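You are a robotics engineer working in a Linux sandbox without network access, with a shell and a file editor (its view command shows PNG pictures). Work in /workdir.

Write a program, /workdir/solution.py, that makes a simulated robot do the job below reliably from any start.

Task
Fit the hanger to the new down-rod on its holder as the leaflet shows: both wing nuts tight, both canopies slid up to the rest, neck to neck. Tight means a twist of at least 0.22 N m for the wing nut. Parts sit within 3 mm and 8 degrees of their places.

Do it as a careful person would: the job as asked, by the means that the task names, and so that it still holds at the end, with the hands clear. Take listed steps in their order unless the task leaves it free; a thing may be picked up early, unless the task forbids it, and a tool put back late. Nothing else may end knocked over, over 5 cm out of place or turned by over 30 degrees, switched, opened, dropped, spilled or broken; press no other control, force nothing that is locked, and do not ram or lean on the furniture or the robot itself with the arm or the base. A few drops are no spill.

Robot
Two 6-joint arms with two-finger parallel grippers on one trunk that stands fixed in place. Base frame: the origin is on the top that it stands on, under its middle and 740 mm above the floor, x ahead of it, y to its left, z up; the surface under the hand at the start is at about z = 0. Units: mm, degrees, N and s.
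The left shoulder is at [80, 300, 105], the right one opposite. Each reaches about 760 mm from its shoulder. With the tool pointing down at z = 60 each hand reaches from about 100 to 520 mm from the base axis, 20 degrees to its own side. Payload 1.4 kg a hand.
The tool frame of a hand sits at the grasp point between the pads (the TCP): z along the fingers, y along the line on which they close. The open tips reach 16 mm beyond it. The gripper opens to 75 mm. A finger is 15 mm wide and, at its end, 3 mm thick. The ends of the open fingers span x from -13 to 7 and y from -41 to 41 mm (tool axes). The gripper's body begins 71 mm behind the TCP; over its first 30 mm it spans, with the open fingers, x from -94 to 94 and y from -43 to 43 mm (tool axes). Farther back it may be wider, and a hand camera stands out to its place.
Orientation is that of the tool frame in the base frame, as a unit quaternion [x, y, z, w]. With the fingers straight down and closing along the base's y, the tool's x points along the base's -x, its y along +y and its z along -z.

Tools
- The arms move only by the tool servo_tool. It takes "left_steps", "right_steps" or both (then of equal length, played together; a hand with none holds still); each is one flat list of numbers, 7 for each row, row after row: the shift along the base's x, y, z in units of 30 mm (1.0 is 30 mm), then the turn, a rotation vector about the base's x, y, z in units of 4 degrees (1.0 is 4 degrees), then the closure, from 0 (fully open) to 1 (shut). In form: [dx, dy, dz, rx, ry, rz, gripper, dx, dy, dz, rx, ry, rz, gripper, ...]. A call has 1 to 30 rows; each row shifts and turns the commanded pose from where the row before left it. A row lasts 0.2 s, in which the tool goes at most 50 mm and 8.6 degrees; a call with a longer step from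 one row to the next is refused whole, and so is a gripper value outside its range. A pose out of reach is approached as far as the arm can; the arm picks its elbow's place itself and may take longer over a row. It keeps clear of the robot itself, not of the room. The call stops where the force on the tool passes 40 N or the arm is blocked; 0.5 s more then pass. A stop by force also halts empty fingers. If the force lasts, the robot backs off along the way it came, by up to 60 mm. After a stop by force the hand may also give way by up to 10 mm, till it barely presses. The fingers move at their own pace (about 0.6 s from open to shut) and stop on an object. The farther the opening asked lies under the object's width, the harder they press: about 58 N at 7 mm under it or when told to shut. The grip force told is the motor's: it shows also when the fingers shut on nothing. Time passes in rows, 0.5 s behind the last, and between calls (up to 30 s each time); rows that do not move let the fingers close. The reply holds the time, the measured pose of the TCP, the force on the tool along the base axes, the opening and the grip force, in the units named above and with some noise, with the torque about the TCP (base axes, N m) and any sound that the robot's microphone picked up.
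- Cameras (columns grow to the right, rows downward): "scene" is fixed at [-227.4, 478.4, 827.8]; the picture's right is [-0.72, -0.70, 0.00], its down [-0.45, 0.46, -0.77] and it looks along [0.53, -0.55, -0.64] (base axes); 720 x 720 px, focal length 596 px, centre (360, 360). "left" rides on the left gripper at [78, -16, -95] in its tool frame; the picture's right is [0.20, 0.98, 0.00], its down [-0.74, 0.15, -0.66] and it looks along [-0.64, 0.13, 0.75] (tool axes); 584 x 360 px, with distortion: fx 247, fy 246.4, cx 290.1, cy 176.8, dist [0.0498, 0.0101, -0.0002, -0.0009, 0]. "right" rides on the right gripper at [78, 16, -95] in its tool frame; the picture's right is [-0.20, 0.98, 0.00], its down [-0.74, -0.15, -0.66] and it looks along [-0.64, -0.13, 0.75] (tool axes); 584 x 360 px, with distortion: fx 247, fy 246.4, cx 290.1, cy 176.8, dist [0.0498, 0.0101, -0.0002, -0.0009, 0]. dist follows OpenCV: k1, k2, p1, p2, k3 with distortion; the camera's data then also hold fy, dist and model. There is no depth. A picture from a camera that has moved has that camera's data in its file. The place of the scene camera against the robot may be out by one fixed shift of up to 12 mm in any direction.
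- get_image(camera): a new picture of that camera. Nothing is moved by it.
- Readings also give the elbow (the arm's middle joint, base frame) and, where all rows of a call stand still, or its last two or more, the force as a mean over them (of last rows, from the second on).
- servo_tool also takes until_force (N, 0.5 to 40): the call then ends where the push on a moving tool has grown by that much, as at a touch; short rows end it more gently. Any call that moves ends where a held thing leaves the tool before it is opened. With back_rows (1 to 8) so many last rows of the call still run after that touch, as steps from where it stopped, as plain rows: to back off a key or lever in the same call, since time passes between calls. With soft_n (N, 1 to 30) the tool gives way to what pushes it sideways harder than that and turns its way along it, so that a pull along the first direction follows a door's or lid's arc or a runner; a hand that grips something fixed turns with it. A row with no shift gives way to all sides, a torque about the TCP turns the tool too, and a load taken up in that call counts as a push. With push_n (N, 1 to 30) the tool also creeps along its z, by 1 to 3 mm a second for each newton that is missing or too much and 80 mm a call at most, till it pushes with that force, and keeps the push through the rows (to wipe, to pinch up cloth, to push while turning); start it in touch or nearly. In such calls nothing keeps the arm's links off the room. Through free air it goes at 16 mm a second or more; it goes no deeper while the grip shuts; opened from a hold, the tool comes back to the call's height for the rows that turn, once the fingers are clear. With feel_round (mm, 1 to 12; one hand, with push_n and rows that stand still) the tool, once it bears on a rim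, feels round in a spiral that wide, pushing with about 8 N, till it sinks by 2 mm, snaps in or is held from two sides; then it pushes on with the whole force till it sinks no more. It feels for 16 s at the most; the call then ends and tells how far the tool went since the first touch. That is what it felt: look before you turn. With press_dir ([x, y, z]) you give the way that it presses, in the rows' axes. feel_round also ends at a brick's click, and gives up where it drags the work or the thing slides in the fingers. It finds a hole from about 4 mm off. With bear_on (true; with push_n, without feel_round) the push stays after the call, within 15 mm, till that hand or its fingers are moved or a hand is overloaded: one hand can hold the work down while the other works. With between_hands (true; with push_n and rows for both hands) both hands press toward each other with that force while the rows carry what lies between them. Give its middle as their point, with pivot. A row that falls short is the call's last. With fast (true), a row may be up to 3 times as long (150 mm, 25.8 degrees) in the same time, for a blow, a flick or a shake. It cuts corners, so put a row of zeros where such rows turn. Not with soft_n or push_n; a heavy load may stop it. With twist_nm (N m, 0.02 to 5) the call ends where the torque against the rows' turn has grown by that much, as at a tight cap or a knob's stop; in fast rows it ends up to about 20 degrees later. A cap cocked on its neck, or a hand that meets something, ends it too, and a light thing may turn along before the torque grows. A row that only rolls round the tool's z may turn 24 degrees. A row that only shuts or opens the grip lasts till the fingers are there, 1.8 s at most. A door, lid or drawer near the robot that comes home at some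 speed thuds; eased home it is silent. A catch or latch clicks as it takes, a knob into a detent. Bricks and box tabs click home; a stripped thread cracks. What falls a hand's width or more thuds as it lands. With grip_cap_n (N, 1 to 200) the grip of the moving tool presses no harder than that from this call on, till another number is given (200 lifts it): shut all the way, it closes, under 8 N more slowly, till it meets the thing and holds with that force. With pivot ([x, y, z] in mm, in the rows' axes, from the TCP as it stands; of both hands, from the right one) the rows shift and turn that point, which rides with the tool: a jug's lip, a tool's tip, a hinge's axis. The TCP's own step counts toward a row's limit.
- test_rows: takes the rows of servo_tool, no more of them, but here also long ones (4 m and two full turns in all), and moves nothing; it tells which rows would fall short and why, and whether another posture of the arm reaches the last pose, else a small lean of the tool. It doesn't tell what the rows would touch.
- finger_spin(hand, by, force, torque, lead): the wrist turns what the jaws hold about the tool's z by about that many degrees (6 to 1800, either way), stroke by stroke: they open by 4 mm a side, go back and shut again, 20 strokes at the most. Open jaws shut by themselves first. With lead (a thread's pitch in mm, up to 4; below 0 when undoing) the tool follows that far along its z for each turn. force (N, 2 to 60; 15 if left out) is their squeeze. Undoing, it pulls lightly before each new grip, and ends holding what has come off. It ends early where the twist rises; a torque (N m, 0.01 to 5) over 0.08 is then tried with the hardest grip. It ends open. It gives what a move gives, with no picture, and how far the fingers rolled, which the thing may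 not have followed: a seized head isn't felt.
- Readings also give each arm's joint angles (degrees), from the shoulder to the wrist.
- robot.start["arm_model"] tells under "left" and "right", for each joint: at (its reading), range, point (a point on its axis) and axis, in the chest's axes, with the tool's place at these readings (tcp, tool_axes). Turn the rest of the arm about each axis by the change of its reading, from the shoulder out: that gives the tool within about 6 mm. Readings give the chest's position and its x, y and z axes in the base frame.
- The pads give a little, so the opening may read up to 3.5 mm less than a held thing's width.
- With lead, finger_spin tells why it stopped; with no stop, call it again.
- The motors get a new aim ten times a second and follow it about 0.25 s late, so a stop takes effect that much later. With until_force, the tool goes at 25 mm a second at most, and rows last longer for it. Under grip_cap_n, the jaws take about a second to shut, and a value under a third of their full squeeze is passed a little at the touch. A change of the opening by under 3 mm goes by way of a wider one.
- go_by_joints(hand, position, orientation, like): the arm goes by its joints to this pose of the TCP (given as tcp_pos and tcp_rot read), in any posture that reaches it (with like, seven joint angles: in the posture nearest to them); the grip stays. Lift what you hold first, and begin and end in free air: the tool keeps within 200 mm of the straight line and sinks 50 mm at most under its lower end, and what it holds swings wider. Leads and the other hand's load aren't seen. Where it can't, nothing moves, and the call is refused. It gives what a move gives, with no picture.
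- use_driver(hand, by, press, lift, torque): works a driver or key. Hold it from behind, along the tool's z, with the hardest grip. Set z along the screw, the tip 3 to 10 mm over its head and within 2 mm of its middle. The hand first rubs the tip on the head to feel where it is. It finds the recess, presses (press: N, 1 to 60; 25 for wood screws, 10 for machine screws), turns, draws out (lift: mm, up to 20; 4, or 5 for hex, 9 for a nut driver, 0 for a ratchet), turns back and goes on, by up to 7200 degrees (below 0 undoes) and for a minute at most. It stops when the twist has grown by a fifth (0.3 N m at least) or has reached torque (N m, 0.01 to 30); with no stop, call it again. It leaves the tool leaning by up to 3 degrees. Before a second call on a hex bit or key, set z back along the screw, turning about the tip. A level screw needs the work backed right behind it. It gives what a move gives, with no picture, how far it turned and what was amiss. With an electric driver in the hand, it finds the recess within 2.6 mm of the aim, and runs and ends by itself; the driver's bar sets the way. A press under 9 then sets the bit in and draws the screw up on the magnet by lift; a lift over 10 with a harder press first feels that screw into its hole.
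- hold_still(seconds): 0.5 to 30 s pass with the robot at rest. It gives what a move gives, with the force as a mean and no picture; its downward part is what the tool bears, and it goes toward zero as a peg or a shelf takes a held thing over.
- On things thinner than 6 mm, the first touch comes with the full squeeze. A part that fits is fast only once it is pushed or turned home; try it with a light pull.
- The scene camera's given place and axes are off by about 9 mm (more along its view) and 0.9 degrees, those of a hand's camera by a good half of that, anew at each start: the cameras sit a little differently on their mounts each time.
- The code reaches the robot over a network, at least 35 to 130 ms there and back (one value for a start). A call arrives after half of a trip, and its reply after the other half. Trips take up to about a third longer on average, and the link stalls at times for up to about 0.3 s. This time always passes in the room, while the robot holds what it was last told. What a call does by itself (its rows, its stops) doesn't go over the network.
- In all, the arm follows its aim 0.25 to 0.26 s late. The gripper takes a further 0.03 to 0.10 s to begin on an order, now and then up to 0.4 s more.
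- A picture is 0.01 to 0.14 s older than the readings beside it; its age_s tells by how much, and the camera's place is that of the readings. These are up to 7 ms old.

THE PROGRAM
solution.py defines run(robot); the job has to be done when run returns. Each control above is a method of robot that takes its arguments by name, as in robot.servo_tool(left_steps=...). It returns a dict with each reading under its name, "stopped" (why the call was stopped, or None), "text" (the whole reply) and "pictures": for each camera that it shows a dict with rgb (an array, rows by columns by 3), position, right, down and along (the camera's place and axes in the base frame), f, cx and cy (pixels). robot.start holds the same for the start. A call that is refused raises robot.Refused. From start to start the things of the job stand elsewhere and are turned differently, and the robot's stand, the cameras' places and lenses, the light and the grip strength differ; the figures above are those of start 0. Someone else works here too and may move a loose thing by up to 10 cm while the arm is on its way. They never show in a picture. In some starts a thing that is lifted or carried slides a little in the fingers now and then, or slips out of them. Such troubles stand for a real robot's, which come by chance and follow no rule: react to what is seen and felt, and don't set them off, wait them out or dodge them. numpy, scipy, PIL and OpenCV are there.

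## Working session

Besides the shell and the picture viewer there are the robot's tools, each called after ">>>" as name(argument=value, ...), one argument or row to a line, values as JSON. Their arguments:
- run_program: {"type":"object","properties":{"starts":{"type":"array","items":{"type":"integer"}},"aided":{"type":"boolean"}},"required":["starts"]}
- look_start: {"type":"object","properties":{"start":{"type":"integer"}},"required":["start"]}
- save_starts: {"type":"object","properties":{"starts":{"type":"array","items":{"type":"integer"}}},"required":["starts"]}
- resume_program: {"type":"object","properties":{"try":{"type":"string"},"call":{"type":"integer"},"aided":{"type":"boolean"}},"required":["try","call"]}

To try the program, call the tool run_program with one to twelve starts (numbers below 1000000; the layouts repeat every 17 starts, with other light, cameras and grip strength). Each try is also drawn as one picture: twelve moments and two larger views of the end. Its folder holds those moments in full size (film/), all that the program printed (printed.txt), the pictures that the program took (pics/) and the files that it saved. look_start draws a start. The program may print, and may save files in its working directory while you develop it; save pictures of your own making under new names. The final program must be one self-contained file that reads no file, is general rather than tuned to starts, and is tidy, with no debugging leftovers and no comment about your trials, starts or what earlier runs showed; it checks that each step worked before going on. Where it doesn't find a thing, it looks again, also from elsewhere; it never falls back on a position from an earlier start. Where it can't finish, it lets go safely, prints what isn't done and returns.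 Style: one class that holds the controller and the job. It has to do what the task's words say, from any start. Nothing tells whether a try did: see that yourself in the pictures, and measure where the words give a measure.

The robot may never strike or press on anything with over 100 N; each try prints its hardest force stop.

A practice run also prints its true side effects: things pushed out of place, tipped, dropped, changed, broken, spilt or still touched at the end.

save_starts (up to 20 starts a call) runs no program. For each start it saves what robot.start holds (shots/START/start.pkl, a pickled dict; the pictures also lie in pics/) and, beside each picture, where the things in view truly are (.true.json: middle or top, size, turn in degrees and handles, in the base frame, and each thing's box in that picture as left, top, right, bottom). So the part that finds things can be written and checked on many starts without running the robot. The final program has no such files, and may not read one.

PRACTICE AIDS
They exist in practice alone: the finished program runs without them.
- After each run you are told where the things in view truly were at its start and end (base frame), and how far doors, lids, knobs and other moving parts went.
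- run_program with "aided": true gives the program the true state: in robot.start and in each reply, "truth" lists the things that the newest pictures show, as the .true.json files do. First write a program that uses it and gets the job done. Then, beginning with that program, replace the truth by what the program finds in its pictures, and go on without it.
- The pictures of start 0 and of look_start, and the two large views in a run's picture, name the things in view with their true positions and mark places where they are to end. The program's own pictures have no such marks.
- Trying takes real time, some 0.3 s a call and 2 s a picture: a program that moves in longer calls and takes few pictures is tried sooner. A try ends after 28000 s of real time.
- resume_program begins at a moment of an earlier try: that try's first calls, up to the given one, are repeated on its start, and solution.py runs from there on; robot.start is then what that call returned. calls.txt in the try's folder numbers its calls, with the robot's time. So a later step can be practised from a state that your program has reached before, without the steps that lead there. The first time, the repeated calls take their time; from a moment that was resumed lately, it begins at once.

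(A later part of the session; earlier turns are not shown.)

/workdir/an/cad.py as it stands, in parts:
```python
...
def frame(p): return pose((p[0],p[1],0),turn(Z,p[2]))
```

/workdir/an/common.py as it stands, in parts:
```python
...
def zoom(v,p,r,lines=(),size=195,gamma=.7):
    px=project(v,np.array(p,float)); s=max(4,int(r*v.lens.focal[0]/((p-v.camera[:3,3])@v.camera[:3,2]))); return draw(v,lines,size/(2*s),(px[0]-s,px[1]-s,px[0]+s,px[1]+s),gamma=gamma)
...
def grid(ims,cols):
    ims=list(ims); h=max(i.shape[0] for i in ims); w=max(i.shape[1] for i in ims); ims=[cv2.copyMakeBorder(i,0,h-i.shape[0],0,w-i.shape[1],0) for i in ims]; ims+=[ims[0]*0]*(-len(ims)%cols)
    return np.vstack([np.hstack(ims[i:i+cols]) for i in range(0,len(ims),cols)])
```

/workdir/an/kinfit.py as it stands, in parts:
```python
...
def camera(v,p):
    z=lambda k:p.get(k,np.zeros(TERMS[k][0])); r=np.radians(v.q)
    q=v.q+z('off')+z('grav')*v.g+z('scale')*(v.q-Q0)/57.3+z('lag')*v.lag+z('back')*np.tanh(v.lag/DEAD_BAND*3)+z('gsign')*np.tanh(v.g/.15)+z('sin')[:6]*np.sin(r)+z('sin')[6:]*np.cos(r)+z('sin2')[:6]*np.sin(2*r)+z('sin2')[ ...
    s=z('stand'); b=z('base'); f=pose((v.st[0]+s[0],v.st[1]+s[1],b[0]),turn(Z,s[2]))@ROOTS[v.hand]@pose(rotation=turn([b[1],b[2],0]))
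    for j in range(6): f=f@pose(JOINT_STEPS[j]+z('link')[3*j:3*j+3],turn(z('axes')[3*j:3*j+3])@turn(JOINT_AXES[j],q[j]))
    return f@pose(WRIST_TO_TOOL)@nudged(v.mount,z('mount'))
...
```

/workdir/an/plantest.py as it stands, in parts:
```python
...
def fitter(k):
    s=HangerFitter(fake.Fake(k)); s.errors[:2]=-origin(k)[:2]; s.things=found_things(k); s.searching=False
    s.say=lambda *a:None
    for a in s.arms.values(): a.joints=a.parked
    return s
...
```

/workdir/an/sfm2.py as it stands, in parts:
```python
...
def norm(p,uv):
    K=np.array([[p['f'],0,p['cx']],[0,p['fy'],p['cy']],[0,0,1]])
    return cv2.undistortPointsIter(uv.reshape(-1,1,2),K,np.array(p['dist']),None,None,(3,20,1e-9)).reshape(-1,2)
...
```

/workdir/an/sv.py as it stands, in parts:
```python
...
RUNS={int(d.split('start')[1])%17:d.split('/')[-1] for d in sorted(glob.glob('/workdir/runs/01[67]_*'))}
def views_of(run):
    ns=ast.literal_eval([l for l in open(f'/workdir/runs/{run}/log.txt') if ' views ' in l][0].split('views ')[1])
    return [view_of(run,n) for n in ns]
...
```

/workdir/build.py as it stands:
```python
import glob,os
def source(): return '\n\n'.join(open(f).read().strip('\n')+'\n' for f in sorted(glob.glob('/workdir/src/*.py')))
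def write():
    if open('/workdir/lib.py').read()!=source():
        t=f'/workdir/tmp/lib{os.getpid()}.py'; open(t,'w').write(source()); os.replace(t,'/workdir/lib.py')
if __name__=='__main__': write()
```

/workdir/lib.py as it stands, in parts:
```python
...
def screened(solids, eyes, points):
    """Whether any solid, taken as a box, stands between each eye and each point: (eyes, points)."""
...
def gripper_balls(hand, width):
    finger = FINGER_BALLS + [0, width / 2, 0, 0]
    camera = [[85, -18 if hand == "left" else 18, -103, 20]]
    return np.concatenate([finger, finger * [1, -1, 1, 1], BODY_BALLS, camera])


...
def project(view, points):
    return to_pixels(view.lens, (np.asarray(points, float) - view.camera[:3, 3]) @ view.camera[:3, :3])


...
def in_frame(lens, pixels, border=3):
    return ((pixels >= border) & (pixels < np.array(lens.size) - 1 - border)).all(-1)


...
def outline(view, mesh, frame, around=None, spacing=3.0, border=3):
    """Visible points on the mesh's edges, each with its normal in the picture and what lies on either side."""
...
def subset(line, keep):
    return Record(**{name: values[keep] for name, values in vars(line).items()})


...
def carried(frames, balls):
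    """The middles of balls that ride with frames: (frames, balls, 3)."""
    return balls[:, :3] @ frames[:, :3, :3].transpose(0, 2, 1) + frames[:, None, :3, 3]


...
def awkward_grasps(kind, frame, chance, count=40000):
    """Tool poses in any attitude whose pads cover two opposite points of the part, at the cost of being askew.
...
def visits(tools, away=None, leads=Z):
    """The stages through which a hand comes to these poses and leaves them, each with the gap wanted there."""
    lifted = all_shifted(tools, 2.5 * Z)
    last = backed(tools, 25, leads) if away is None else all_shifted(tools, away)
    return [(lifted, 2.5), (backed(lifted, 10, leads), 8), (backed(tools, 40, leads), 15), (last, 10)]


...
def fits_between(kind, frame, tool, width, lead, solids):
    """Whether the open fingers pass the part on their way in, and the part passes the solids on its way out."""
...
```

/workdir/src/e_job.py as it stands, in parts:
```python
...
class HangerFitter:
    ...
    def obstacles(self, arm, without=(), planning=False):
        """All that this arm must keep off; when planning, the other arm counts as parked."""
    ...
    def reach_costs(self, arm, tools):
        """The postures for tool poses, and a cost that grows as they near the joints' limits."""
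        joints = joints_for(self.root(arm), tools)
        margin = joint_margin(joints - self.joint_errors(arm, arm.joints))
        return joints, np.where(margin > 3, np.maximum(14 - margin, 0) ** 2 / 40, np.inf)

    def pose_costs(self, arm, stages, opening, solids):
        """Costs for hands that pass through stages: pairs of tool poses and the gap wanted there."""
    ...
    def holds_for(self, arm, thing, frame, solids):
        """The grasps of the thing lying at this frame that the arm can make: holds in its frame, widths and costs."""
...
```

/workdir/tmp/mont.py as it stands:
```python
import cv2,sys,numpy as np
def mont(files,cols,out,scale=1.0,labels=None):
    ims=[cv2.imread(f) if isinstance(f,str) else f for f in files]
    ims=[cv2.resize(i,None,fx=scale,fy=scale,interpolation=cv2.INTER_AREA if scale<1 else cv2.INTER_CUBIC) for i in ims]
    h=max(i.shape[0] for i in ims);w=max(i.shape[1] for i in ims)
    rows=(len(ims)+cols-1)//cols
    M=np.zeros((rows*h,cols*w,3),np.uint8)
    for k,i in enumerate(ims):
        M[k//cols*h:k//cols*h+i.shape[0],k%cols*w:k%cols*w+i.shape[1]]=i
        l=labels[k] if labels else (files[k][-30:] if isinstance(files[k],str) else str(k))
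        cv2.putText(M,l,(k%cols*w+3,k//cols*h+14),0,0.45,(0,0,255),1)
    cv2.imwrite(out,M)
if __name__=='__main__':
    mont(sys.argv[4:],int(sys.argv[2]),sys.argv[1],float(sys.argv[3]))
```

```bash
cd /workdir; cat src/b_models.py
```

```text
# --------------------------------------------------------------------------
# Solids (boxes and upright cylinders) for clearance checks
# --------------------------------------------------------------------------


def block(x0, x1, y0, y1, z0, z1, frame=np.eye(4), is_round=False):
    """One row: middle, axes, half sizes and whether it is round about its z."""
    low, high = np.array([x0, y0, z0], float), np.array([x1, y1, z1], float)
    return np.r_[apply(frame, (low + high) / 2), frame[:3, :3].T.ravel(), np.abs(high - low) / 2, is_round][None]


def drum(radius, low, high, frame=np.eye(4)):
    return block(-radius, radius, -radius, radius, low, high, frame, True)


def moved(solids, frame):
    axes = solids[:, 3:12].reshape(-1, 3, 3) @ frame[:3, :3].T
    return np.c_[apply(frame, solids[:, :3]), axes.reshape(-1, 9), solids[:, 12:]]


def distances(solids, points):
    """Signed distances (solids, points)."""
    axes = solids[:, 3:12].reshape(-1, 3, 3).astype(np.float32)
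    local = np.abs(axes @ points.T.astype(np.float32) - axes @ solids[:, :3, None].astype(np.float32))
    is_round = solids[:, 15] > 0
    local[is_round, 0] = np.hypot(local[is_round, 0], local[is_round, 1])
    local[is_round, 1] = -1e3
    local -= solids[:, 12:15, None].astype(np.float32)
    return np.sqrt((np.maximum(local, 0) ** 2).sum(1)) + np.minimum(local.max(1), 0)


def screened(solids, eyes, points):
    """Whether any solid, taken as a box, stands between each eye and each point: (eyes, points)."""
    hidden = np.zeros((len(eyes), len(points)), bool)
    for solid in solids.astype(np.float32):
        start, end = (((places - solid[:3]) @ solid[3:12].reshape(3, 3).T).astype(np.float32) for places in (eyes, points))
        pace = 1 / (end - start[:, None] + 1e-4)
        first, second = ((side * solid[12:15] - start[:, None]) * pace for side in (-1, 1))
        enter, leave = np.minimum(first, second).max(2), np.maximum(first, second).min(2)
        hidden |= (enter < leave) & (enter < 1) & (leave > 0)
    return hidden


def beads(start, end, radius, count):
    return np.c_[np.linspace(start, end, count), np.full(count, radius)]


# --------------------------------------------------------------------------
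# The gripper, in the tool's frame
# --------------------------------------------------------------------------

TIP = 16.0
OPEN = 75.0
# Sections of a finger: z, front x, back x, inner and outer face from the jaw's plane.
FINGER = np.array([[-56, 6.2, -86.0, 4.3, 24.0], [-44, 5.8, -63.0, 3.2, 20.9], [-32, 5.8, -47.9, 1.9, 15.9],
                   [-20, 5.7, -36.5, 1.1, 10.8], [-8, 5.4, -25.2, 0.0, 6.8], [4, 5.55, -15.9, 0.0, 4.7],
                   [12, 5.4, -9.1, 0.0, 3.4], [TIP, 5.1, -4.6, 0.0, 2.8]])
BODY_BALLS = np.concatenate([
    beads([-84, -36, -78], [-4, -36, -78], 16, 4), beads([-84, 36, -78], [-4, 36, -78], 16, 4),
    beads([-84, 0, -78], [-4, 0, -78], 16, 4), beads([-44, 0, -105], [-44, 0, -175], 36, 3),
    [[-80, 0, -105, 22]], beads([0, 0, -135], [55, 0, -115], 15, 3)])
LINK_BALLS = ((1, beads([0, 0, 170], [0, 0, 264], 48, 3)), (2, beads([-60, 0, 40], [-60, 0, 245], 42, 5)),
              (3, beads([-40, 0, 10], [0, 0, 74], 42, 3)))


def finger_mesh(width):
    fingers = []
    for side in (-1, 1):
        rings = []
        for z, front, back, inner, outer in FINGER:
            low, high = sorted((side * (width / 2 + inner), side * (width / 2 + outer)))
            rings.append(ring([[back, low], [front, low], [front, high], [back, high]], z))
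        fingers.append(loft(rings + [rings[-1] * 0 + rings[-1].mean(0)], HAND))
    return joined(*fingers)


def gripper_mask(view, tool, width):
    """Where the gripper covers its own camera's picture."""
    mask = np.zeros(view.rgb.shape[:2], np.uint8)
    roots = [box(-60, 8, *sorted((side * width / 2, side * (width / 2 + 27))), -68, -47) for side in (-1, 1)]
    for quad in project(view, apply(tool, joined(finger_mesh(width), *roots).quads)):
        cv2.fillConvexPoly(mask, np.round(quad.clip(-2000, 2000) * 8).astype(np.int32), 1, shift=3)
    mask[int(project(view, apply(tool, [[-5, -40, -60], [-5, 40, -60]]))[:, 1].min()) - 12:] = 1
    return cv2.dilate(mask, cv2.getStructuringElement(cv2.MORPH_ELLIPSE, (5, 5)))


def finger_balls():
    """Balls (x, y from the jaw's plane, z, radius) over one finger."""
    balls = []
    for z in (TIP, 13, 10, 6, 2, -3, -9, -16, -24, -33, -44, -56, -64):
        front, back, inner, outer = (np.interp(z, FINGER[:, 0], column) for column in FINGER.T[1:])
        count = int((front - back) / (4 + (TIP - z) / 5)) + 2
        balls += [beads([back, y, z], [front, y, z], max(0, -z - 3) / 16, count) for y in (inner, outer)]
    return np.concatenate(balls)


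FINGER_BALLS = finger_balls()


def gripper_balls(hand, width):
    finger = FINGER_BALLS + [0, width / 2, 0, 0]
    camera = [[85, -18 if hand == "left" else 18, -103, 20]]
    return np.concatenate([finger, finger * [1, -1, 1, 1], BODY_BALLS, camera])


# --------------------------------------------------------------------------
# The bench, in a frame on the table under the holder's outer pocket
# --------------------------------------------------------------------------

PITCH = 64.0
HOLDER_TOP = 40.0
POCKET_DEPTH = 5.5
REST_END = -221.0


def plate_with_hole(x, y0, y1, low, high, hole, floor, material):
    """A block of half width x with an upright hole down to the floor; the hole's outline starts towards +x."""
    middle, count = hole.mean(0), len(hole)
    corners = np.array([[x, middle[1]], [x, y1], [-x, y1], [-x, middle[1]], [-x, y0], [x, y0], [x, middle[1]]])
    marks = np.round(np.array([0, 0.14, 0.36, 0.5, 0.64, 0.86, 1]) * count)
    rim = np.stack([np.interp(np.arange(count), marks, column) for column in corners.T], 1)
    rings = [ring(hole, low), ring(rim, low), ring(rim, high), ring(hole, high), ring(hole, floor)]
    return loft(rings + [ring(rim, low) if floor == low else ring(hole * 0 + middle, floor)], material)


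def bench_models():
    """The mesh and the solids of the holder, the tray, the racks and the peg board."""
    boxes = [(-26, 26, -207, -92, 0, 8), (-26, 26, REST_END, -207, 0, 43), (-174.8, 70, 86.1, 236.1, 0, 8),
             (-143, -127, -214, 46, 0, 3), (-168.3, -152.5, -505, -315, 0, 3), (65, 78, -632, -448, 0, 77.5)]
    meshes = [plate_with_hole(26, low, high, 0, HOLDER_TOP, circle(9, 6) + [0, y], HOLDER_TOP - 0.1, WOOD)
              for y, low, high in ((0, -32, 26), (-PITCH, -92, -32))]
    meshes[0].materials[-6:] = OTHER
    solids = [block(-26, 26, -92, 26, 0, HOLDER_TOP)]
    for side in (-1, 1):
        boxes += [(*sorted((side * 10.5, side * 20)), REST_END, -207, 43, 54),
                  (-166.8, -133, 157.1 + side * 38, 165.1 + side * 38, 8, 16),
                  (-179.3, -141.5, -418 + side * 95.4, -402 + side * 95.4, 0, 8)]
        boxes += [(x, x + 7.6, -418 + side * 95.4, -402 + side * 95.4, 8, 16) for x in (-179.3, -149.1)]
        boxes += [(-151, -119, -88 + side * y, -80 + side * y, 0, 12) for y in (48, 92)]
        cup, peg = pose((39.5, 161.1 + side * 38, 0)), pose((65, -540 + side * 54, 52), turn(Y, -81))
        meshes += [placed(tube(12, 8.8, 8, 11.5, WOOD, 16), cup),
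                   placed(lathe([(8.5, 0), (8.5, 56), (0, 56)], WOOD, 16), peg)]
        solids += [drum(12, 0, 11.5, cup), drum(9, 0, 57, peg)]
    solids += [block(*sizes) for sizes in boxes]
    return joined(*meshes, *[box(*sizes) for sizes in boxes]), np.concatenate(solids)


BENCH_MESH, WOODEN_SOLIDS = bench_models()
# The leaflet on its stand, the wall with its window, and the test board with its lamp, motor and leads.
ROOM_SOLIDS = np.concatenate([
    block(-4, 25, -215, 215, 0, 305, pose((66, -157, 76), turn(Y, 21))), block(120, 275, -340, 26, 76, 200),
    block(55, 275, -380, 66, 58, 80), block(66, 275, -365, -325, 0, 60), block(66, 275, 11, 51, 0, 60),
    block(270, 400, -1200, 1200, 0, 900), block(198, 275, -1200, 330, 142, 182), block(240, 275, -1200, 330, 180, 900),
    block(5, 242, 379, 1200, 0, 13), drum(25, 0, 114, pose((31, 404, 0))), drum(101, 0, 74, pose((152, 478, 0))),
    block(60, 175, 455, 600, 0, 175), block(5, 80, 430, 1200, 0, 90), block(60, 275, 590, 1200, 0, 400),
    block(-255, -35, 320, 1200, 0, 14)])
BENCH_SOLIDS = np.r_[WOODEN_SOLIDS, ROOM_SOLIDS]
ROBOT_SOLIDS = np.concatenate([drum(55, 0, 60), block(-120, 35, -35, 35, 0, 1000)]
                              + [drum(60, 0, 150, pose((60, y, 0))) for y in (-300, 300)]
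                              + [block(20, 100, y - 102, y + 102, 0, 5) for y in (-300, 300)])


# --------------------------------------------------------------------------
# The parts, each in a frame at its middle with z along its bore or shank
# --------------------------------------------------------------------------


def bolt_mesh():
    return joined(lathe([(0, -21), (7.45, -21), (7.45, -16.1), (0, -16.1)], STEEL, 6),
                  lathe([(3.85, -16.1), (3.85, 20.1), (3.1, 20.9), (0, 20.9)], STEEL, 14))


def strap_mesh():
    halves = [plate_with_hole(12.9, *sorted((0, side * 47)), -1.3, 1.3, circle(4.55, 16) + [0, side * PITCH / 2],
                              -1.3, STEEL) for side in (-1, 1)]
    return placed(joined(*halves), pose(rotation=turn(Z, 90)))


def reel_mesh():
    return lathe([(6.9, -8.6), (20.1, -8.6), (20.1, -7.6), (15.6, -2), (15.6, 2), (20.1, 7.6), (20.1, 8.6),
                  (6.9, 8.6), (6.9, -8.6), (20.1, -8.6)], RUBBER, 28)


def nut_mesh():
    edge = np.array([[7.3, -7.8], [18.4, 0.1], [19.3, 5.7], [17.2, 8.8], [12.1, 8.2], [5.9, -0.7]])
    middle = edge * 0 + edge.mean(0)
    wing = loft([ring(middle, -1.8), ring(edge, -1.8), ring(edge, 1.8), ring(middle, 1.8)], BRASS)
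    return joined(tube(7.55, 4.3, -8.7, -0.4, BRASS, 18),
                  *[placed(wing, pose(rotation=turn(Z, angle) @ turn(X, 90))) for angle in (0, 180)])


def rod_mesh():
    radius, meshes = 9.35, []
    for x in (-ROD_HOLE, ROD_HOLE):
        flat = circle(4.25, 14)
        rim = np.c_[flat + [x, 0], np.sqrt(radius ** 2 - flat[:, 1] ** 2) + 0.05]
        hole = loft([rim, rim * 0 + [x, 0, radius + 0.3]], OTHER)
        hole.edges = np.stack([rim, np.roll(rim, -1, 0)], 1)
        out, inward = unit(hole.edges.mean(1) * [0, 1, 1]), unit([x, 0, radius] - hole.edges.mean(1))
        hole.sides = np.stack([unit(out + 0.35 * inward), unit(out - 0.35 * inward)], 1)
        meshes += [hole, placed(hole, pose(rotation=turn(X, 180)))]
    return joined(placed(tube(radius, 8.4, -150.2, 150.2, BROWN), pose(rotation=turn(Y, 90))), *meshes)


DOME = [(13.7, -8.4), (27.6, -2), (35.2, 6.1), (39.35, 17.2), (40, 21)]
CANOPY_PROFILE = np.array([(10.4, -26), (13.7, -26), *DOME, (40, 25.5), (38.35, 25.5),
                           *[(radius - 1.6, z + 1) for radius, z in DOME[:0:-1]], (10.4, -6.9), (10.4, -26), (13.7, -26)])
TILTS = np.arange(-37.5, 60.1, 7.5)


def pad_point(tilt, depth):
    """The point of the pad that lies depth above the finger's lowest point, with the camera tilted down by tilt."""
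    aside, _, down = turn(Y, -tilt)
    corners = np.array([[FINGER[-1, 1], 0, TIP], [FINGER[-1, 2], 0, TIP]])
    low, high = corners[np.argsort(-corners @ down)]
    share = min(0.5, 0.45 * depth / max((low - high) @ down, 1e-6))
    return ((low + share * (high - low)) @ aside) * aside + (low @ down - depth) * down


def pinching(point, closing, down, tilt, depth):
    """The tool pose that comes along down, tilted about the closing direction, and reaches depth past the point."""
    return pose(point, np.c_[np.cross(closing, down), closing, down] @ turn(Y, -tilt)) @ pose(-pad_point(tilt, depth))


def canopy_mesh():
    band = lathe([(38.8, 20), (40.15, 20), (40.15, 23.05), (38.8, 23.05)], BRASS, 36)
    return joined(lathe(CANOPY_PROFILE, BROWN, 36), band)


def canopy_holds():
    """Tool poses in the canopy's frame that pinch its rim or its neck and keep clear of the rest, with their widths."""
    wall = cKDTree(np.concatenate([np.linspace(a, b, 12) for a, b in zip(CANOPY_PROFILE, CANOPY_PROFILE[1:])]))
    holds = []
    for side in (-1, 1):
        for tilt in TILTS:
            rim = pinching((39.2, -side * np.interp(tilt, (0, 60), (-2, 5)), 20), side * X, -Z, tilt, 4.5)
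            neck = pinching((0, 0, -21), side * Y, -X, tilt, 7)
            for tool, width, opening, least in ((rim, 3.0, 15, 2.5), (neck, 27.0, 30.5, 1.6)):
                balls = gripper_balls("left", opening)
                x, y, z = apply(tool, balls[:, :3]).T
                if (wall.query(np.c_[np.hypot(x, y), z])[0] - balls[:, 3]).min() > least:
                    holds += [(pose(rotation=turn(Z, angle)) @ tool, width) for angle in range(0, 360, 15)]
    return holds


def pinches_round(heights, width, depths, count=24):
    """Pinches (point, closing direction, width, depth of the fingertips under the point) across a round part."""
    return [[0, 0, z, *direction, 0, width, depth] for z in heights for direction in circle(1, count) for depth in depths]


def kind_of(name, mass, mesh, solids, balls, pinches, turns, flips, rests, spare=(), holds=(), slack=9, force=200,
            contrast=1.0):
    """turns and flips give the part's symmetry; rests are its tilts about x and y when it lies on a flat top.

    Spare pinches serve only to fetch it out of an awkward place.
    """
    rotations = [turn(Z, angle) @ turn(X, flip) for angle in np.arange(turns) * 360 / turns for flip in (0, 180)[:1 + flips]]
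    corners = np.unique(mesh.quads.reshape(-1, 3).round(2), axis=0)
    rests = [turn([*tilt, 0]) for tilt in rests]
    return Record(name=name, mass=mass, mesh=mesh, solids=np.concatenate(solids), balls=np.array(balls, float),
                  corners=corners, surface=surface_points(mesh, 3000), pinches=np.reshape(pinches, (-1, 8)), all_pinches=np.array([*pinches, *spare], float),
                  holds=list(holds), slack=slack, force=force, contrast=contrast, turns=turns, flips=flips,
                  radius=np.linalg.norm(corners, axis=1).max(),
                  symmetries=np.array([pose(rotation=rotation) for rotation in rotations]),
                  rests=[pose((0, 0, -(corners @ rest[2]).min()), rest) for rest in rests])


def thing_of(kind, frame, spread):
    """A part as it is known to lie, with what has been done to it."""
    return Record(kind=kind, frame=frame, spread=spread, moves=0, replans=0, pushes=0, hanging=False, plan=None)


def unspun(kind, frame, like):
    """The frame of a round part, turned about its bore to be as near as can be to the other frame."""
    if kind.turns <= 6:
        return frame
    return pose(frame[:3, 3], turn_onto(like[:3, 2], frame[:3, 2]) @ like[:3, :3])


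def nearest_rest(kind, frame):
    """How a part that is let go at this frame is likely to come to lie on the mat."""
    rests = np.concatenate([rest @ kind.symmetries for rest in kind.rests])
    rest = rests[(rests[:, 2, :3] @ frame[2, :3]).argmax()]
    return pose((*frame[:2, 3], rest[2, 3]), turn_onto(frame[:3, :3] @ rest[2, :3], Z) @ frame[:3, :3])


ROD_HOLE = 135.2
ALONG_X = pose(rotation=turn(Y, 90))
BOLT = kind_of("bolt", 0.015, bolt_mesh(), [drum(7.5, -21, -16), drum(4, -16, 21)], beads(-14 * Z, 14 * Z, 8, 3),
               pinches_round((2, 10), 7.8, (3.5, 9)), 6, False, [(0, 0), (94.2, 0)],
               spare=pinches_round((-8, 17), 7.8, (3.5,)))
STRAP = kind_of("strap", 0.03, strap_mesh(), [block(-47, 47, -13, 13, -1.5, 1.5)],
                np.r_[beads([-45, -11, 0], [45, -11, 0], 3, 9), beads([-45, 11, 0], [45, 11, 0], 3, 9)],
                [[x, 0, 0, 0, side, 0, 26, 1.4] for x in (-14, -7, 0, 7, 14) for side in (-1, 1)], 2, True, [(0, 0)],
                spare=[[x, 0, 0, 0, side, 0, 26, 1.4] for x in (-35, -28, -21, 21, 28, 35) for side in (-1, 1)])
BUSH = kind_of("bush", 0.01, tube(6.4, 4.45, -9.1, 9.1, BRASS, 18), [drum(6.5, -9.3, 9.3)], beads(-4 * Z, 4 * Z, 8, 2),
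               pinches_round((0,), 13, (2, 5)), 24, True, [(0, 0), (90, 0)],
               spare=pinches_round((-5, 5), 13, (2,)) + 6 * [[0, 0, 0, 0, 0, side, 18.4, 2] for side in (-1, 1)])
ROD = kind_of("rod", 0.08, rod_mesh(), [drum(9.5, -150, 150, ALONG_X)], beads(-145 * X, 145 * X, 10.5, 22),
              [[x, 0, 0, 0, *direction, 19, 6] for x in (-75, -55, -35, 35, 55, 75) for direction in circle(1, 24)],
              2, True, [(0, 0)], spare=[[0, 0, 0, 0, *direction, 19, 6] for direction in circle(1, 24)])
REEL = kind_of("reel", 0.015, reel_mesh(), [drum(20, -9, 9)], np.c_[ring(circle(12, 8), 0), np.full(8, 11)],
               pinches_round((0,), 40, (8,)), 24, True, [(0, 0), (90, 0)], contrast=0.55,
               spare=pinches_round((-5, 5), 40, (3,))
               + [[*place, 0, 0, 0, side, 17.2, 3] for place in circle(13, 8) for side in (-1, 1)])
WASHER = kind_of("washer", 0.005, tube(11.95, 4.45, -0.8, 0.8, STEEL), [drum(12, -1, 1)],
                 np.c_[ring(circle(10, 8), 0), np.full(8, 2.5)], pinches_round((0,), 24, (0.9,)), 24, True, [(0, 0)],
                 force=12)
NUT = kind_of("wing nut", 0.01, nut_mesh(), [drum(7.5, -9, -0.5), block(-19.5, 19.5, -2, 2, -4, 9)],
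              [[0, 0, -3, 8], [-13, 0, 3, 7], [13, 0, 3, 7]],
              [[0, 0, -4.5, 0, side, 0, 15, 3] for side in (-1, 1)]
              + [[0, 0, -4.5, side, 0, 0, 38.6, 3] for side in (-1, 1)], 2, False, [(0, 0), (123, 0), (90, 0)],
              spare=[[x, 0, 3.5, 0, side, 0, 3.6, 3] for x in (-14, 14) for side in (-1, 1)]
              + [[0, 0, 4, side, 0, 0, 38.6, 3] for side in (-1, 1)])
CANOPY = kind_of("canopy", 0.05, canopy_mesh(),
                 [drum(13.7, -26, -8), drum(24, -8, -3.5), drum(32, -3.5, 3), drum(40, 3, 26)],
                 np.r_[np.c_[ring(circle(25, 10), 12), np.full(10, 17)], [[0, 0, -14, 17]]],
                 [], 24, False, [(0, 0), (56.7, 0), (180, 0)], holds=canopy_holds(), slack=12,
                 spare=pinches_round((-22, -17), 27, (3,))
                 + [[*39.2 * out, 23.5, *side * out, 0, 3, 3] for out in circle(1, 36) for side in (-1, 1)])
KINDS = (CANOPY, ROD, STRAP, REEL, WASHER, BOLT, NUT, BUSH)


# --------------------------------------------------------------------------
# The leaflet's steps
# --------------------------------------------------------------------------

LEAD = 1.25
BOLT_TOP = 76.5
ROD_HEIGHT = 52.5
ROD_END = -PITCH - ROD_HOLE - 150.2
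NUT_HEIGHT = 76.0


def target_of(frames, entry=0.0, marks=((0, 0, 0),), bolts=(), way=-Z, approach=18.0, sweep=0, care=1.0,
              any_way_round=True):
    """Where a part goes: it meets its place entry before home, going along way; marks are the mouths of its bores."""
    return Record(frames=frames, entry=entry, marks=np.array(marks, float), bolts=bolts, way=way, approach=approach,
                  sweep=sweep, care=care, any_way_round=any_way_round)


def on_mat(frames, any_way_round=True):
    return target_of(frames, care=0, any_way_round=any_way_round)


def in_pocket(bolt):
    floor = HOLDER_TOP - POCKET_DEPTH
    return target_of([pose((0, -PITCH * bolt, floor + 21))], POCKET_DEPTH, [(0, -PITCH * bolt, floor)])


def over_bolts(bolts, bottom, height, aside=0.0):
    marks = np.array([(0, -PITCH * bolt, bottom) for bolt in bolts])
    return target_of([pose(marks.mean(0) + (0, aside, height / 2), turn(Z, 90))], BOLT_TOP - bottom, marks, bolts)


def on_thread(bolt, sweep):
    frames = [pose((0, -PITCH * bolt, NUT_HEIGHT), turn(Z, yaw)) for yaw in range(0, 180, 15)]
    bottom = NUT_HEIGHT - 8.7
    return target_of(frames, BOLT_TOP - bottom, [(0, -PITCH * bolt, bottom)], (bolt,), sweep=sweep, care=0.3)


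def on_rod(rim_first, home=True):
    """A canopy's place on the rod: home, or only so far on that it hangs safely."""
    middle = (REST_END - 25.6 - 52 * (not rim_first)) if home else ROD_END + (38 if rim_first else 8)
    mouth = middle + (-6.9 if rim_first else 26)
    frame = pose((0, middle, ROD_HEIGHT), turn(X, -90 if rim_first else 90))
    return target_of([frame], mouth - ROD_END, [(0, mouth, ROD_HEIGHT)], way=Y, approach=45 if rim_first else 18, care=0.5)


STEPS = [Record(name=name, kind=kind, targets=targets) for name, kind, targets in (
    ("the outer bolt", BOLT, [in_pocket(0)]),
    ("the inner bolt", BOLT, [in_pocket(1)]),
    ("the lower strap", STRAP, [over_bolts((0, 1), HOLDER_TOP, 3)]),
    ("the bush", BUSH, [over_bolts((0,), 43, 18.6)]),
    ("the rod", ROD, [over_bolts((1,), 43, 19, -ROD_HOLE)]),
    ("the reel", REEL, [over_bolts((0,), 43, 18)]),
    ("the upper strap", STRAP, [over_bolts((0, 1), 62, 3)]),
    ("the outer washer", WASHER, [over_bolts((0,), 65.3, 2)]),
    ("the inner washer", WASHER, [over_bolts((1,), 65.3, 2)]),
    ("the inner wing nut", NUT, [on_thread(1, sweep) for sweep in (150, 120, 105)]),
    ("the outer wing nut", NUT, [on_thread(0, sweep) for sweep in (150, 120, 105)]),
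    ("the first canopy", CANOPY, [on_rod(True), on_rod(True, home=False)]),
    ("the second canopy", CANOPY, [on_rod(False), on_rod(False, home=False)]))]
```

```bash
cd /workdir/an; cat sv.py | head -60; cat common.py; ls
```

```text
from show import *
import json,ast
from probe import *
RUNS={int(d.split('start')[1])%17:d.split('/')[-1] for d in sorted(glob.glob('/workdir/runs/01[67]_*'))}
def views_of(run):
    ns=ast.literal_eval([l for l in open(f'/workdir/runs/{run}/log.txt') if ' views ' in l][0].split('views ')[1])
    return [view_of(run,n) for n in ns]
def truth_run(run):
    k=int(run.split('start')[1]); T=json.load(open(f'/workdir/runs/{run}/truth.json'))+truth_of(k); out={}
    for t in T:
        if t['name'] in KIND: out[(t['name'],tuple(t['centre']))]=Record(kind=KIND[t['name']],at=np.array(t['centre'])-origin(k),yaw=t['yaw'],tilt=t['tilt'],raw=t)
    return list(out.values())
if __name__=='__main__':
    ims=[]
    for k in map(int,sys.argv[1:]):
        V=views_of(RUNS[k]); ims+=[cv2.resize(V[i].rgb[...,::-1],None,fx=.66,fy=.66,interpolation=cv2.INTER_AREA) for i in (1,4,9,len(V)-5)]
    cv2.imwrite('/workdir/tmp/a.png',grid(ims,4))
    print({k:len(truth_run(r)) for k,r in RUNS.items()})
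import sys; sys.path.insert(0,'/workdir'); sys.path.insert(0,'/workdir/tmp')
import build; build.write()
from lib import *
from mont import mont
import pickle,glob,time,json,re
np.set_printoptions(linewidth=200,suppress=True,precision=2)
LS=[-150,150,-250,150,150,50,0,-450,50,150,-400,-100,-100,150,50,-250,50]
NOM=pickle.load(open('/workdir/an/fing.pk','rb'))[2]
def load(run,pat='s*.pkl'):
    V=[]
    for f in sorted(glob.glob(f'/workdir/runs/{run}/{pat}')):
        p=pickle.load(open(f,'rb'))
        if p['cam']=='scene': continue
        h=p['cam']; s=p['state']
        v=Record(hand=h,rgb=p['rgb'],lens=lens_of(p),given=camera_of(p),camera=camera_of(p),hidden=None,fields={},name=f.split('/')[-1][:-4],run=run,width=s[h+'_gripper_width'],tool=pose(s[h+'_tcp_pos'],Rotation.from_quat(s[h+'_tcp_rot']).as_matrix()),tag=p.get('tag'),truth=p.get('truth'),aim=p.get('aim'))
        v.q=joints_for(ROOTS[h],v.given@inverse(NOM[h])); V.append(v)
    return V
def draw(view,lines,scale=2,crop=None,col=(0,255,255),gamma=1):
    im=view.rgb[...,::-1]; x0,y0,x1,y1=crop or (0,0,*view.lens.size)
    im=cv2.resize(cv2.getRectSubPix(np.ascontiguousarray(im),(int(x1-x0),int(y1-y0)),(x0+(int(x1-x0)-1)/2,y0+(int(y1-y0)-1)/2)),None,fx=scale,fy=scale,interpolation=cv2.INTER_CUBIC)
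    if gamma!=1: im=(255*(im/255.)**gamma).astype(np.uint8)
    for k,l in enumerate(lines):
        if l is None: continue
        px=l.pixels if hasattr(l,'pixels') else l
        for p in (px-[x0,y0]+0.5)*scale-0.5: cv2.circle(im,(int(np.clip(p[0],-1e4,1e4)*16),int(np.clip(p[1],-1e4,1e4)*16)),12,[col,(255,0,255),(0,0,255),(255,255,0)][k%4],-1,cv2.LINE_AA,4)
    return im
def calibrated(name='cal2.pk'):
    V,XS,D,PL=pickle.load(open('/workdir/an/'+name,'rb'))
    return V,XS,D,PL
def rgb_of(v):
    if v.rgb is None:
        v.rgb=pickle.load(open(f'/workdir/runs/{v.run}/{v.name}.pkl','rb'))['rgb']; c=v.camera; v.camera=v.mount; v.hidden=gripper_mask(v,np.eye(4),v.width); v.camera=c; v.fields={}
    return v
def seeing(V,p,border=15):
    p=np.array(p,float); out=[]
    for v in V:
        d=(p-v.camera[:3,3])@v.camera[:3,2]
        if d>20 and in_frame(v.lens,project(v,p),border): out.append((d,v))
    for d,v in sorted(out,key=lambda t:t[0]):
        px=project(v,p).astype(int)
        if not rgb_of(v).hidden[max(0,px[1]-border):px[1]+border,max(0,px[0]-border):px[0]+border].any(): yield v
def zoom(v,p,r,lines=(),size=195,gamma=.7):
    px=project(v,np.array(p,float)); s=max(4,int(r*v.lens.focal[0]/((p-v.camera[:3,3])@v.camera[:3,2]))); return draw(v,lines,size/(2*s),(px[0]-s,px[1]-s,px[0]+s,px[1]+s),gamma=gamma)
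from itertools import islice
def truth_list(k):
    T={}
    for f in glob.glob(f'/workdir/shots/{k%17}/pics/*.true.json'):
        for t in json.load(open(f))['things']: T[(t['name'],tuple(t['centre']))]=t
    return [t for t in T.values() if 'size' in t and 'plug' not in t['name'] and 'leaflet' not in t['name']]
def run_truth(V,run):
    T={}
    for v in V:
        if v.run==run:
            for t in v.truth or []:
                if 'size' in t and 'plug' not in t['name'] and 'leaflet' not in t['name']: T[(t['name'],tuple(t['centre']))]=t
    return list(T.values())
def to_bench(k,c): return np.array(c,float)-[460-50*(k%17==10),LS[k%17]+164,0]
def grid(ims,cols):
    ims=list(ims); h=max(i.shape[0] for i in ims); w=max(i.shape[1] for i in ims); ims=[cv2.copyMakeBorder(i,0,h-i.shape[0],0,w-i.shape[1],0) for i in ims]; ims+=[ims[0]*0]*(-len(ims)%cols)
    return np.vstack([np.hstack(ims[i:i+cols]) for i in range(0,len(ims),cols)])
K13.pk
P13.pkl
ba_005_start13.pkl
ba_005_start30.pkl
blur.py
cad.py
cal1.pk
cal1.py
cal2.pk
cal2.py
cal3.pk
cal4.pk
col1.py
common.py
dd.py
det1.py
det2.py
det3.py
det4.py
dims.py
fing.pk
fing0.py
fing1.py
fit1.pk
fixfit.py
fixfit2.py
holes.py
inst_bolt.pk
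inst_bush.pk
inst_canopy.pk
inst_down-rod.pk
inst_nut.pk
inst_reel.pk
inst_strap.pk
inst_washer.pk
kinfit.py
match_005_start13.pkl
match_005_start30.pkl
med_005_start13_left.png
med_005_start13_right.png
med_005_start30_left.png
med_005_start30_right.png
mount.py
ortho.py
plantest.py
replay.out
replay.py
rigid.py
sag.py
scenes.pk
sfm1.py
sfm2.py
sfm3.py
sfm4.py
sharp.py
show.py
sv.py
t1.py
t10.py
t11.py
t11b.py
t12.py
t2.py
t20.py
t21.py
t22.py
t3.py
t30.py
t31.py
t32.py
t33.py
t34.py
t35.py
t4.py
t5.py
t6.py
t7.py
t8.py
t9.py
trace.py
tries.py
z.py
```

```bash
cd /workdir/an; cat > t40.py <<'E'
from plantest import *
from sv import *
ims=[]
for k,p in ((5,(-13,-122,17)),(6,(28,-107,15)),(15,(175,109,8)),(2,(-157,-154,10)),(15,(-109,-43,8)),(9,(119,-501,26))):
    V=views_of(RUNS[k]); p=np.array(p,float)
    V=[v for v in V if (p-v.camera[:3,3])@v.camera[:3,2]>30 and in_frame(v.lens,project(v,p),25) and not screened(BENCH_SOLIDS[BENCH_SOLIDS[:,2]>30],v.camera[None,:3,3],p[None]+[0,0,12])[0,0]]
    V.sort(key=lambda v:np.linalg.norm(v.camera[:3,3]-p))
    s=fitter(k); t=min(s.things,key=lambda t:np.linalg.norm(t.frame[:3,3]-p)); print(k,t.kind.name,t.frame[:3].round(2).tolist(),len(V))
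    row=[zoom(v,p,70,[outline(v,t.kind.mesh,t.frame)] if i%2 else [],size=260) for i,v in enumerate(V[:4])]
    ims+=row+[np.zeros((260,260,3),np.uint8)]*(4-len(row))
cv2.imwrite('/workdir/tmp/a.png',grid(ims,4))
E
python t40.py
```

```text
5 reel [[1.0, -0.0, -0.0, -12.55], [0.0, 1.0, -0.0, -122.03], [0.0, 0.0, 1.0, 16.61]] 7
6 wing nut [[1.0, 0.04, 0.01, 27.61], [-0.04, 1.0, -0.0, -106.81], [-0.01, 0.0, 1.0, 15.12]] 5
15 reel [[1.0, -0.0, -0.0, 175.15], [0.0, 1.0, -0.0, 108.76], [0.0, 0.0, 1.0, 8.42]] 8
2 strap [[-0.0, -0.77, -0.64, -156.7], [1.0, -0.0, -0.0, -153.54], [0.0, -0.64, 0.77, 9.54]] 9
15 strap [[-0.16, -0.82, 0.55, -108.86], [0.99, -0.13, 0.09, -43.5], [0.0, 0.56, 0.83, 8.08]] 12
9 canopy [[0.73, 0.02, 0.68, 119.0], [-0.46, 0.75, 0.48, -501.0], [-0.5, -0.67, 0.55, 26.0]] 5
```

View /workdir/tmp/a.png

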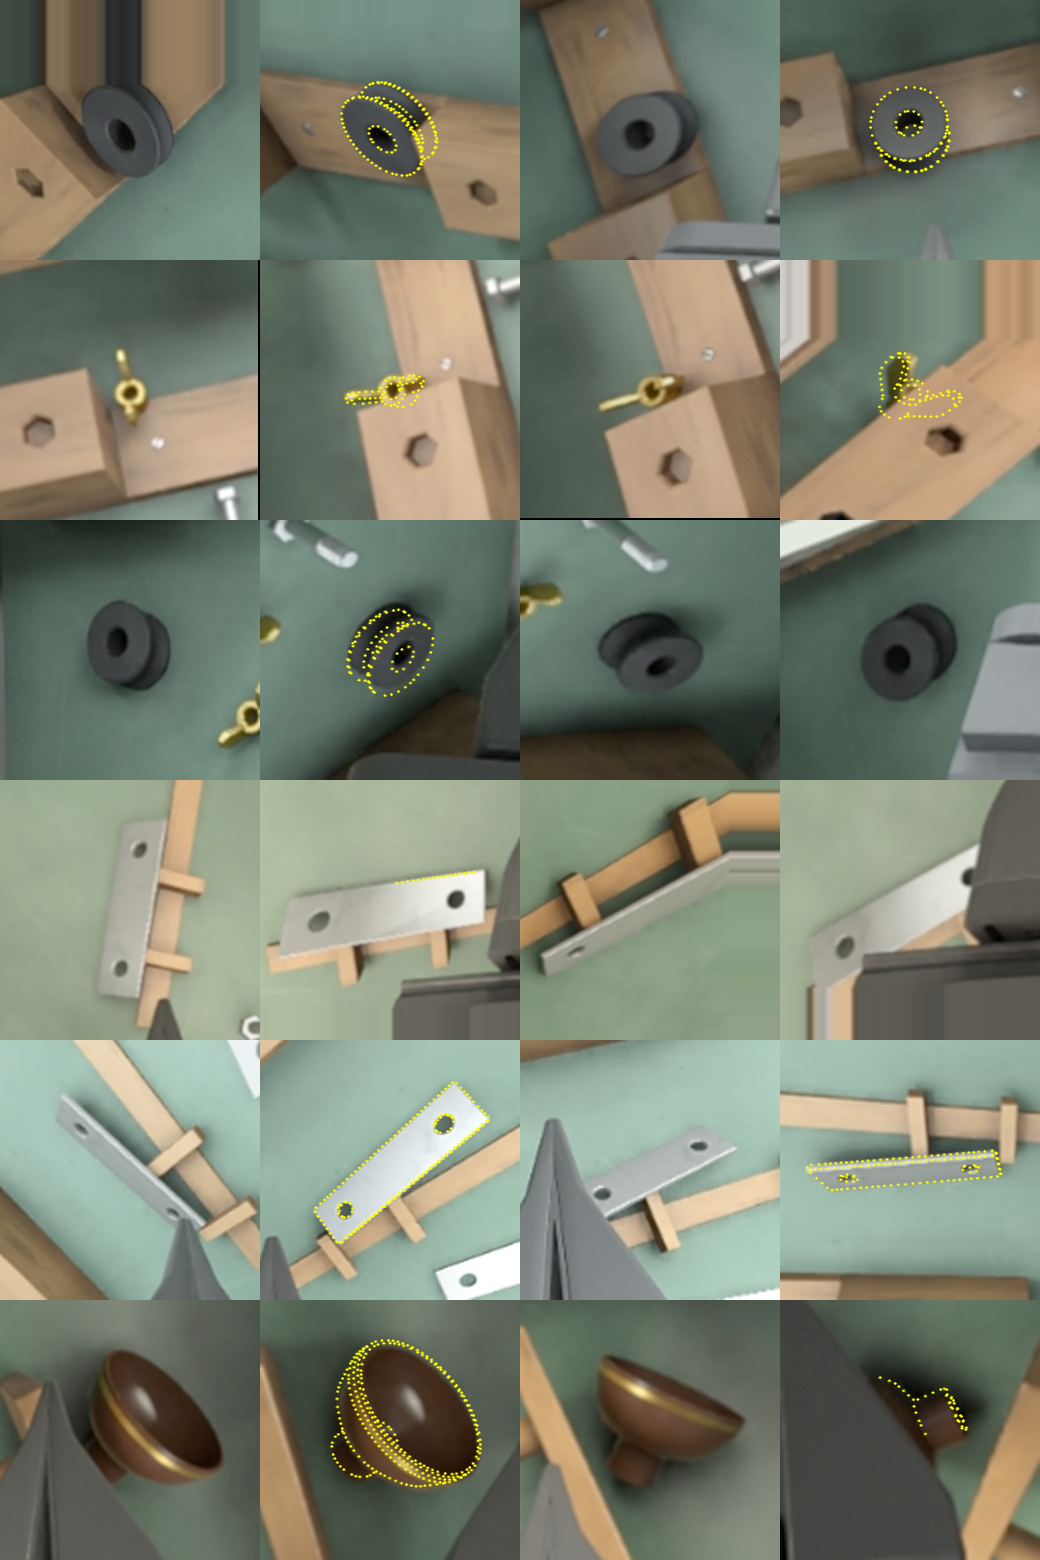

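```bash
cd /workdir/an; cat > t41.py <<'E'
from plantest import *
CASES=((5,(-13,-122,17)),(6,(28,-107,15)),(15,(175,109,8)),(2,(-157,-154,10)),(15,(-109,-43,8)),(9,(119,-501,26)))
for k,p in CASES:
    s=fitter(k); t=min(s.things,key=lambda t:np.linalg.norm(t.frame[:3,3]-p)); kind=t.kind
    print('==',k,kind.name,p)
    for arm in s.arms.values():
        solids=s.obstacles(arm,[t],True); t0=time.time()
        plain=s.holds_for(arm,t,t.frame,solids)
        g=awkward_grasps(kind,t.frame,s.chance); n0=len(g.costs)
        costs=g.costs+s.reach_costs(arm,g.tools)[1]; n1=np.isfinite(costs).sum()
        costs[carried(g.tools,gripper_balls(arm.name,30)[::7])[...,2].min(1)<-2]=np.inf; n2=np.isfinite(costs).sum()
        g=subset(g,np.argsort(costs)[:min(n2,6000)]); c0=g.costs.copy()
        for w in set(g.widths):
            own=g.widths==w; g.costs[own]+=s.pose_costs(arm,visits(g.tools[own],leads=g.leads[own]),w+kind.slack,solids)
        ok=np.flatnonzero(np.isfinite(g.costs)); ok=ok[np.argsort(g.costs[ok])]
        fb=[i for i in ok[:300] if fits_between(kind,t.frame,g.tools[i],g.widths[i],g.leads[i],solids)]
        print(arm.name,'plain',len(plain.costs),plain.costs.min(initial=99).round(1),'awk',n0,n1,n2,'free',len(ok),'(first2500:',(ok<2500).sum(),') fits',len(fb),round(time.time()-t0,1))
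        for i in (fb or ok)[:3]:
            T=g.tools[i]; print('   ',i,g.costs[i].round(1),c0[i].round(1),'w',g.widths[i],'z',T[:3,2],'y',T[:3,1],'lead',g.leads[i])
E
python t41.py
```

```text
== 5 reel (-13, -122, 17)
left plain 38 0.0 awk 12512 5624 5279 free 740 (first2500: 353 ) fits 296 3.6
    33 0.0 0.0 w 40.0 z [-0.03 -0.17 -0.98] y [ 0.97 -0.24  0.01] lead [0. 0. 1.]
    142 0.0 0.0 w 40.0 z [ 0.44  0.4  -0.8 ] y [-0.72  0.69 -0.05] lead [0. 0. 1.]
    145 0.1 0.1 w 40.0 z [ 0.01 -0.11 -0.99] y [1.   0.06 0.01] lead [0. 0. 1.]
right plain 9 0.7 awk 12740 1483 1216 free 113 (first2500: 113 ) fits 110 1.1
    15 0.0 0.0 w 40.0 z [ 0.14  0.46 -0.88] y [-0.96  0.29  0.01] lead [0. 0. 1.]
    7 0.0 0.0 w 40.0 z [ 0.2   0.36 -0.91] y [-0.87  0.5   0.01] lead [0. 0. 1.]
    16 0.1 0.0 w 40.0 z [ 0.17  0.52 -0.84] y [-0.96  0.29 -0.01] lead [0. 0. 1.]
== 6 wing nut (28, -107, 15)
left plain 0 99.0 awk 22787 5977 5323 free 68 (first2500: 18 ) fits 55 1.9
    969 1.2 0.6 w 3.6 z [ 0.51  0.13 -0.85] y [-0.06  0.99  0.11] lead [0. 0. 1.]
    1730 1.5 1.0 w 3.6 z [ 0.47  0.17 -0.86] y [0.04 0.98 0.22] lead [0. 0. 1.]
    2196 1.5 1.2 w 3.6 z [ 0.72  0.16 -0.67] y [-0.01  0.97  0.23] lead [0. 0. 1.]
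right plain 0 99.0 awk 22862 2378 1902 free 58 (first2500: 58 ) fits 48 1.1
    401 1.7 0.7 w 3.6 z [ 0.62  0.14 -0.77] y [-0.11  0.99  0.1 ] lead [0. 0. 1.]
    734 1.7 1.2 w 3.6 z [ 0.57  0.13 -0.81] y [0.04 0.98 0.18] lead [0.34 0.   0.94]
    898 1.8 1.5 w 3.6 z [ 0.57  0.22 -0.79] y [-0.19  0.97  0.14] lead [0.34 0.   0.94]
== 15 reel (175, 109, 8)
left plain 0 99.0 awk 12522 334 81 free 0 (first2500: 0 ) fits 0 0.2
right plain 0 99.0 awk 12747 250 52 free 0 (first2500: 0 ) fits 0 0.2
== 2 strap (-157, -154, 10)
left plain 0 99.0 awk 17523 2877 9 free 0 (first2500: 0 ) fits 0 0.2
right plain 0 99.0 awk 17765 12510 152 free 0 (first2500: 0 ) fits 0 0.2
== 15 strap (-109, -43, 8)
left plain 0 99.0 awk 18291 1649 0 free 0 (first2500: 0 ) fits 0 0.2
right plain 0 99.0 awk 18406 4190 52 free 0 (first2500: 0 ) fits 0 0.2
== 9 canopy (119, -501, 26)
left plain 0 99.0 awk 22225 366 147 free 0 (first2500: 0 ) fits 0 0.2
right plain 0 99.0 awk 22345 1608 1233 free 94 (first2500: 94 ) fits 0 0.9
    251 1.6 1.6 w 3.0 z [ 0.54 -0.28 -0.8 ] y [-0.18  0.89 -0.43] lead [0. 0. 1.]
    254 1.6 1.6 w 3.0 z [ 0.52 -0.39 -0.76] y [-0.1   0.86 -0.51] lead [0. 0. 1.]
    266 1.6 1.6 w 3.0 z [ 0.59 -0.15 -0.79] y [-0.3   0.87 -0.39] lead [0. 0. 1.]
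```

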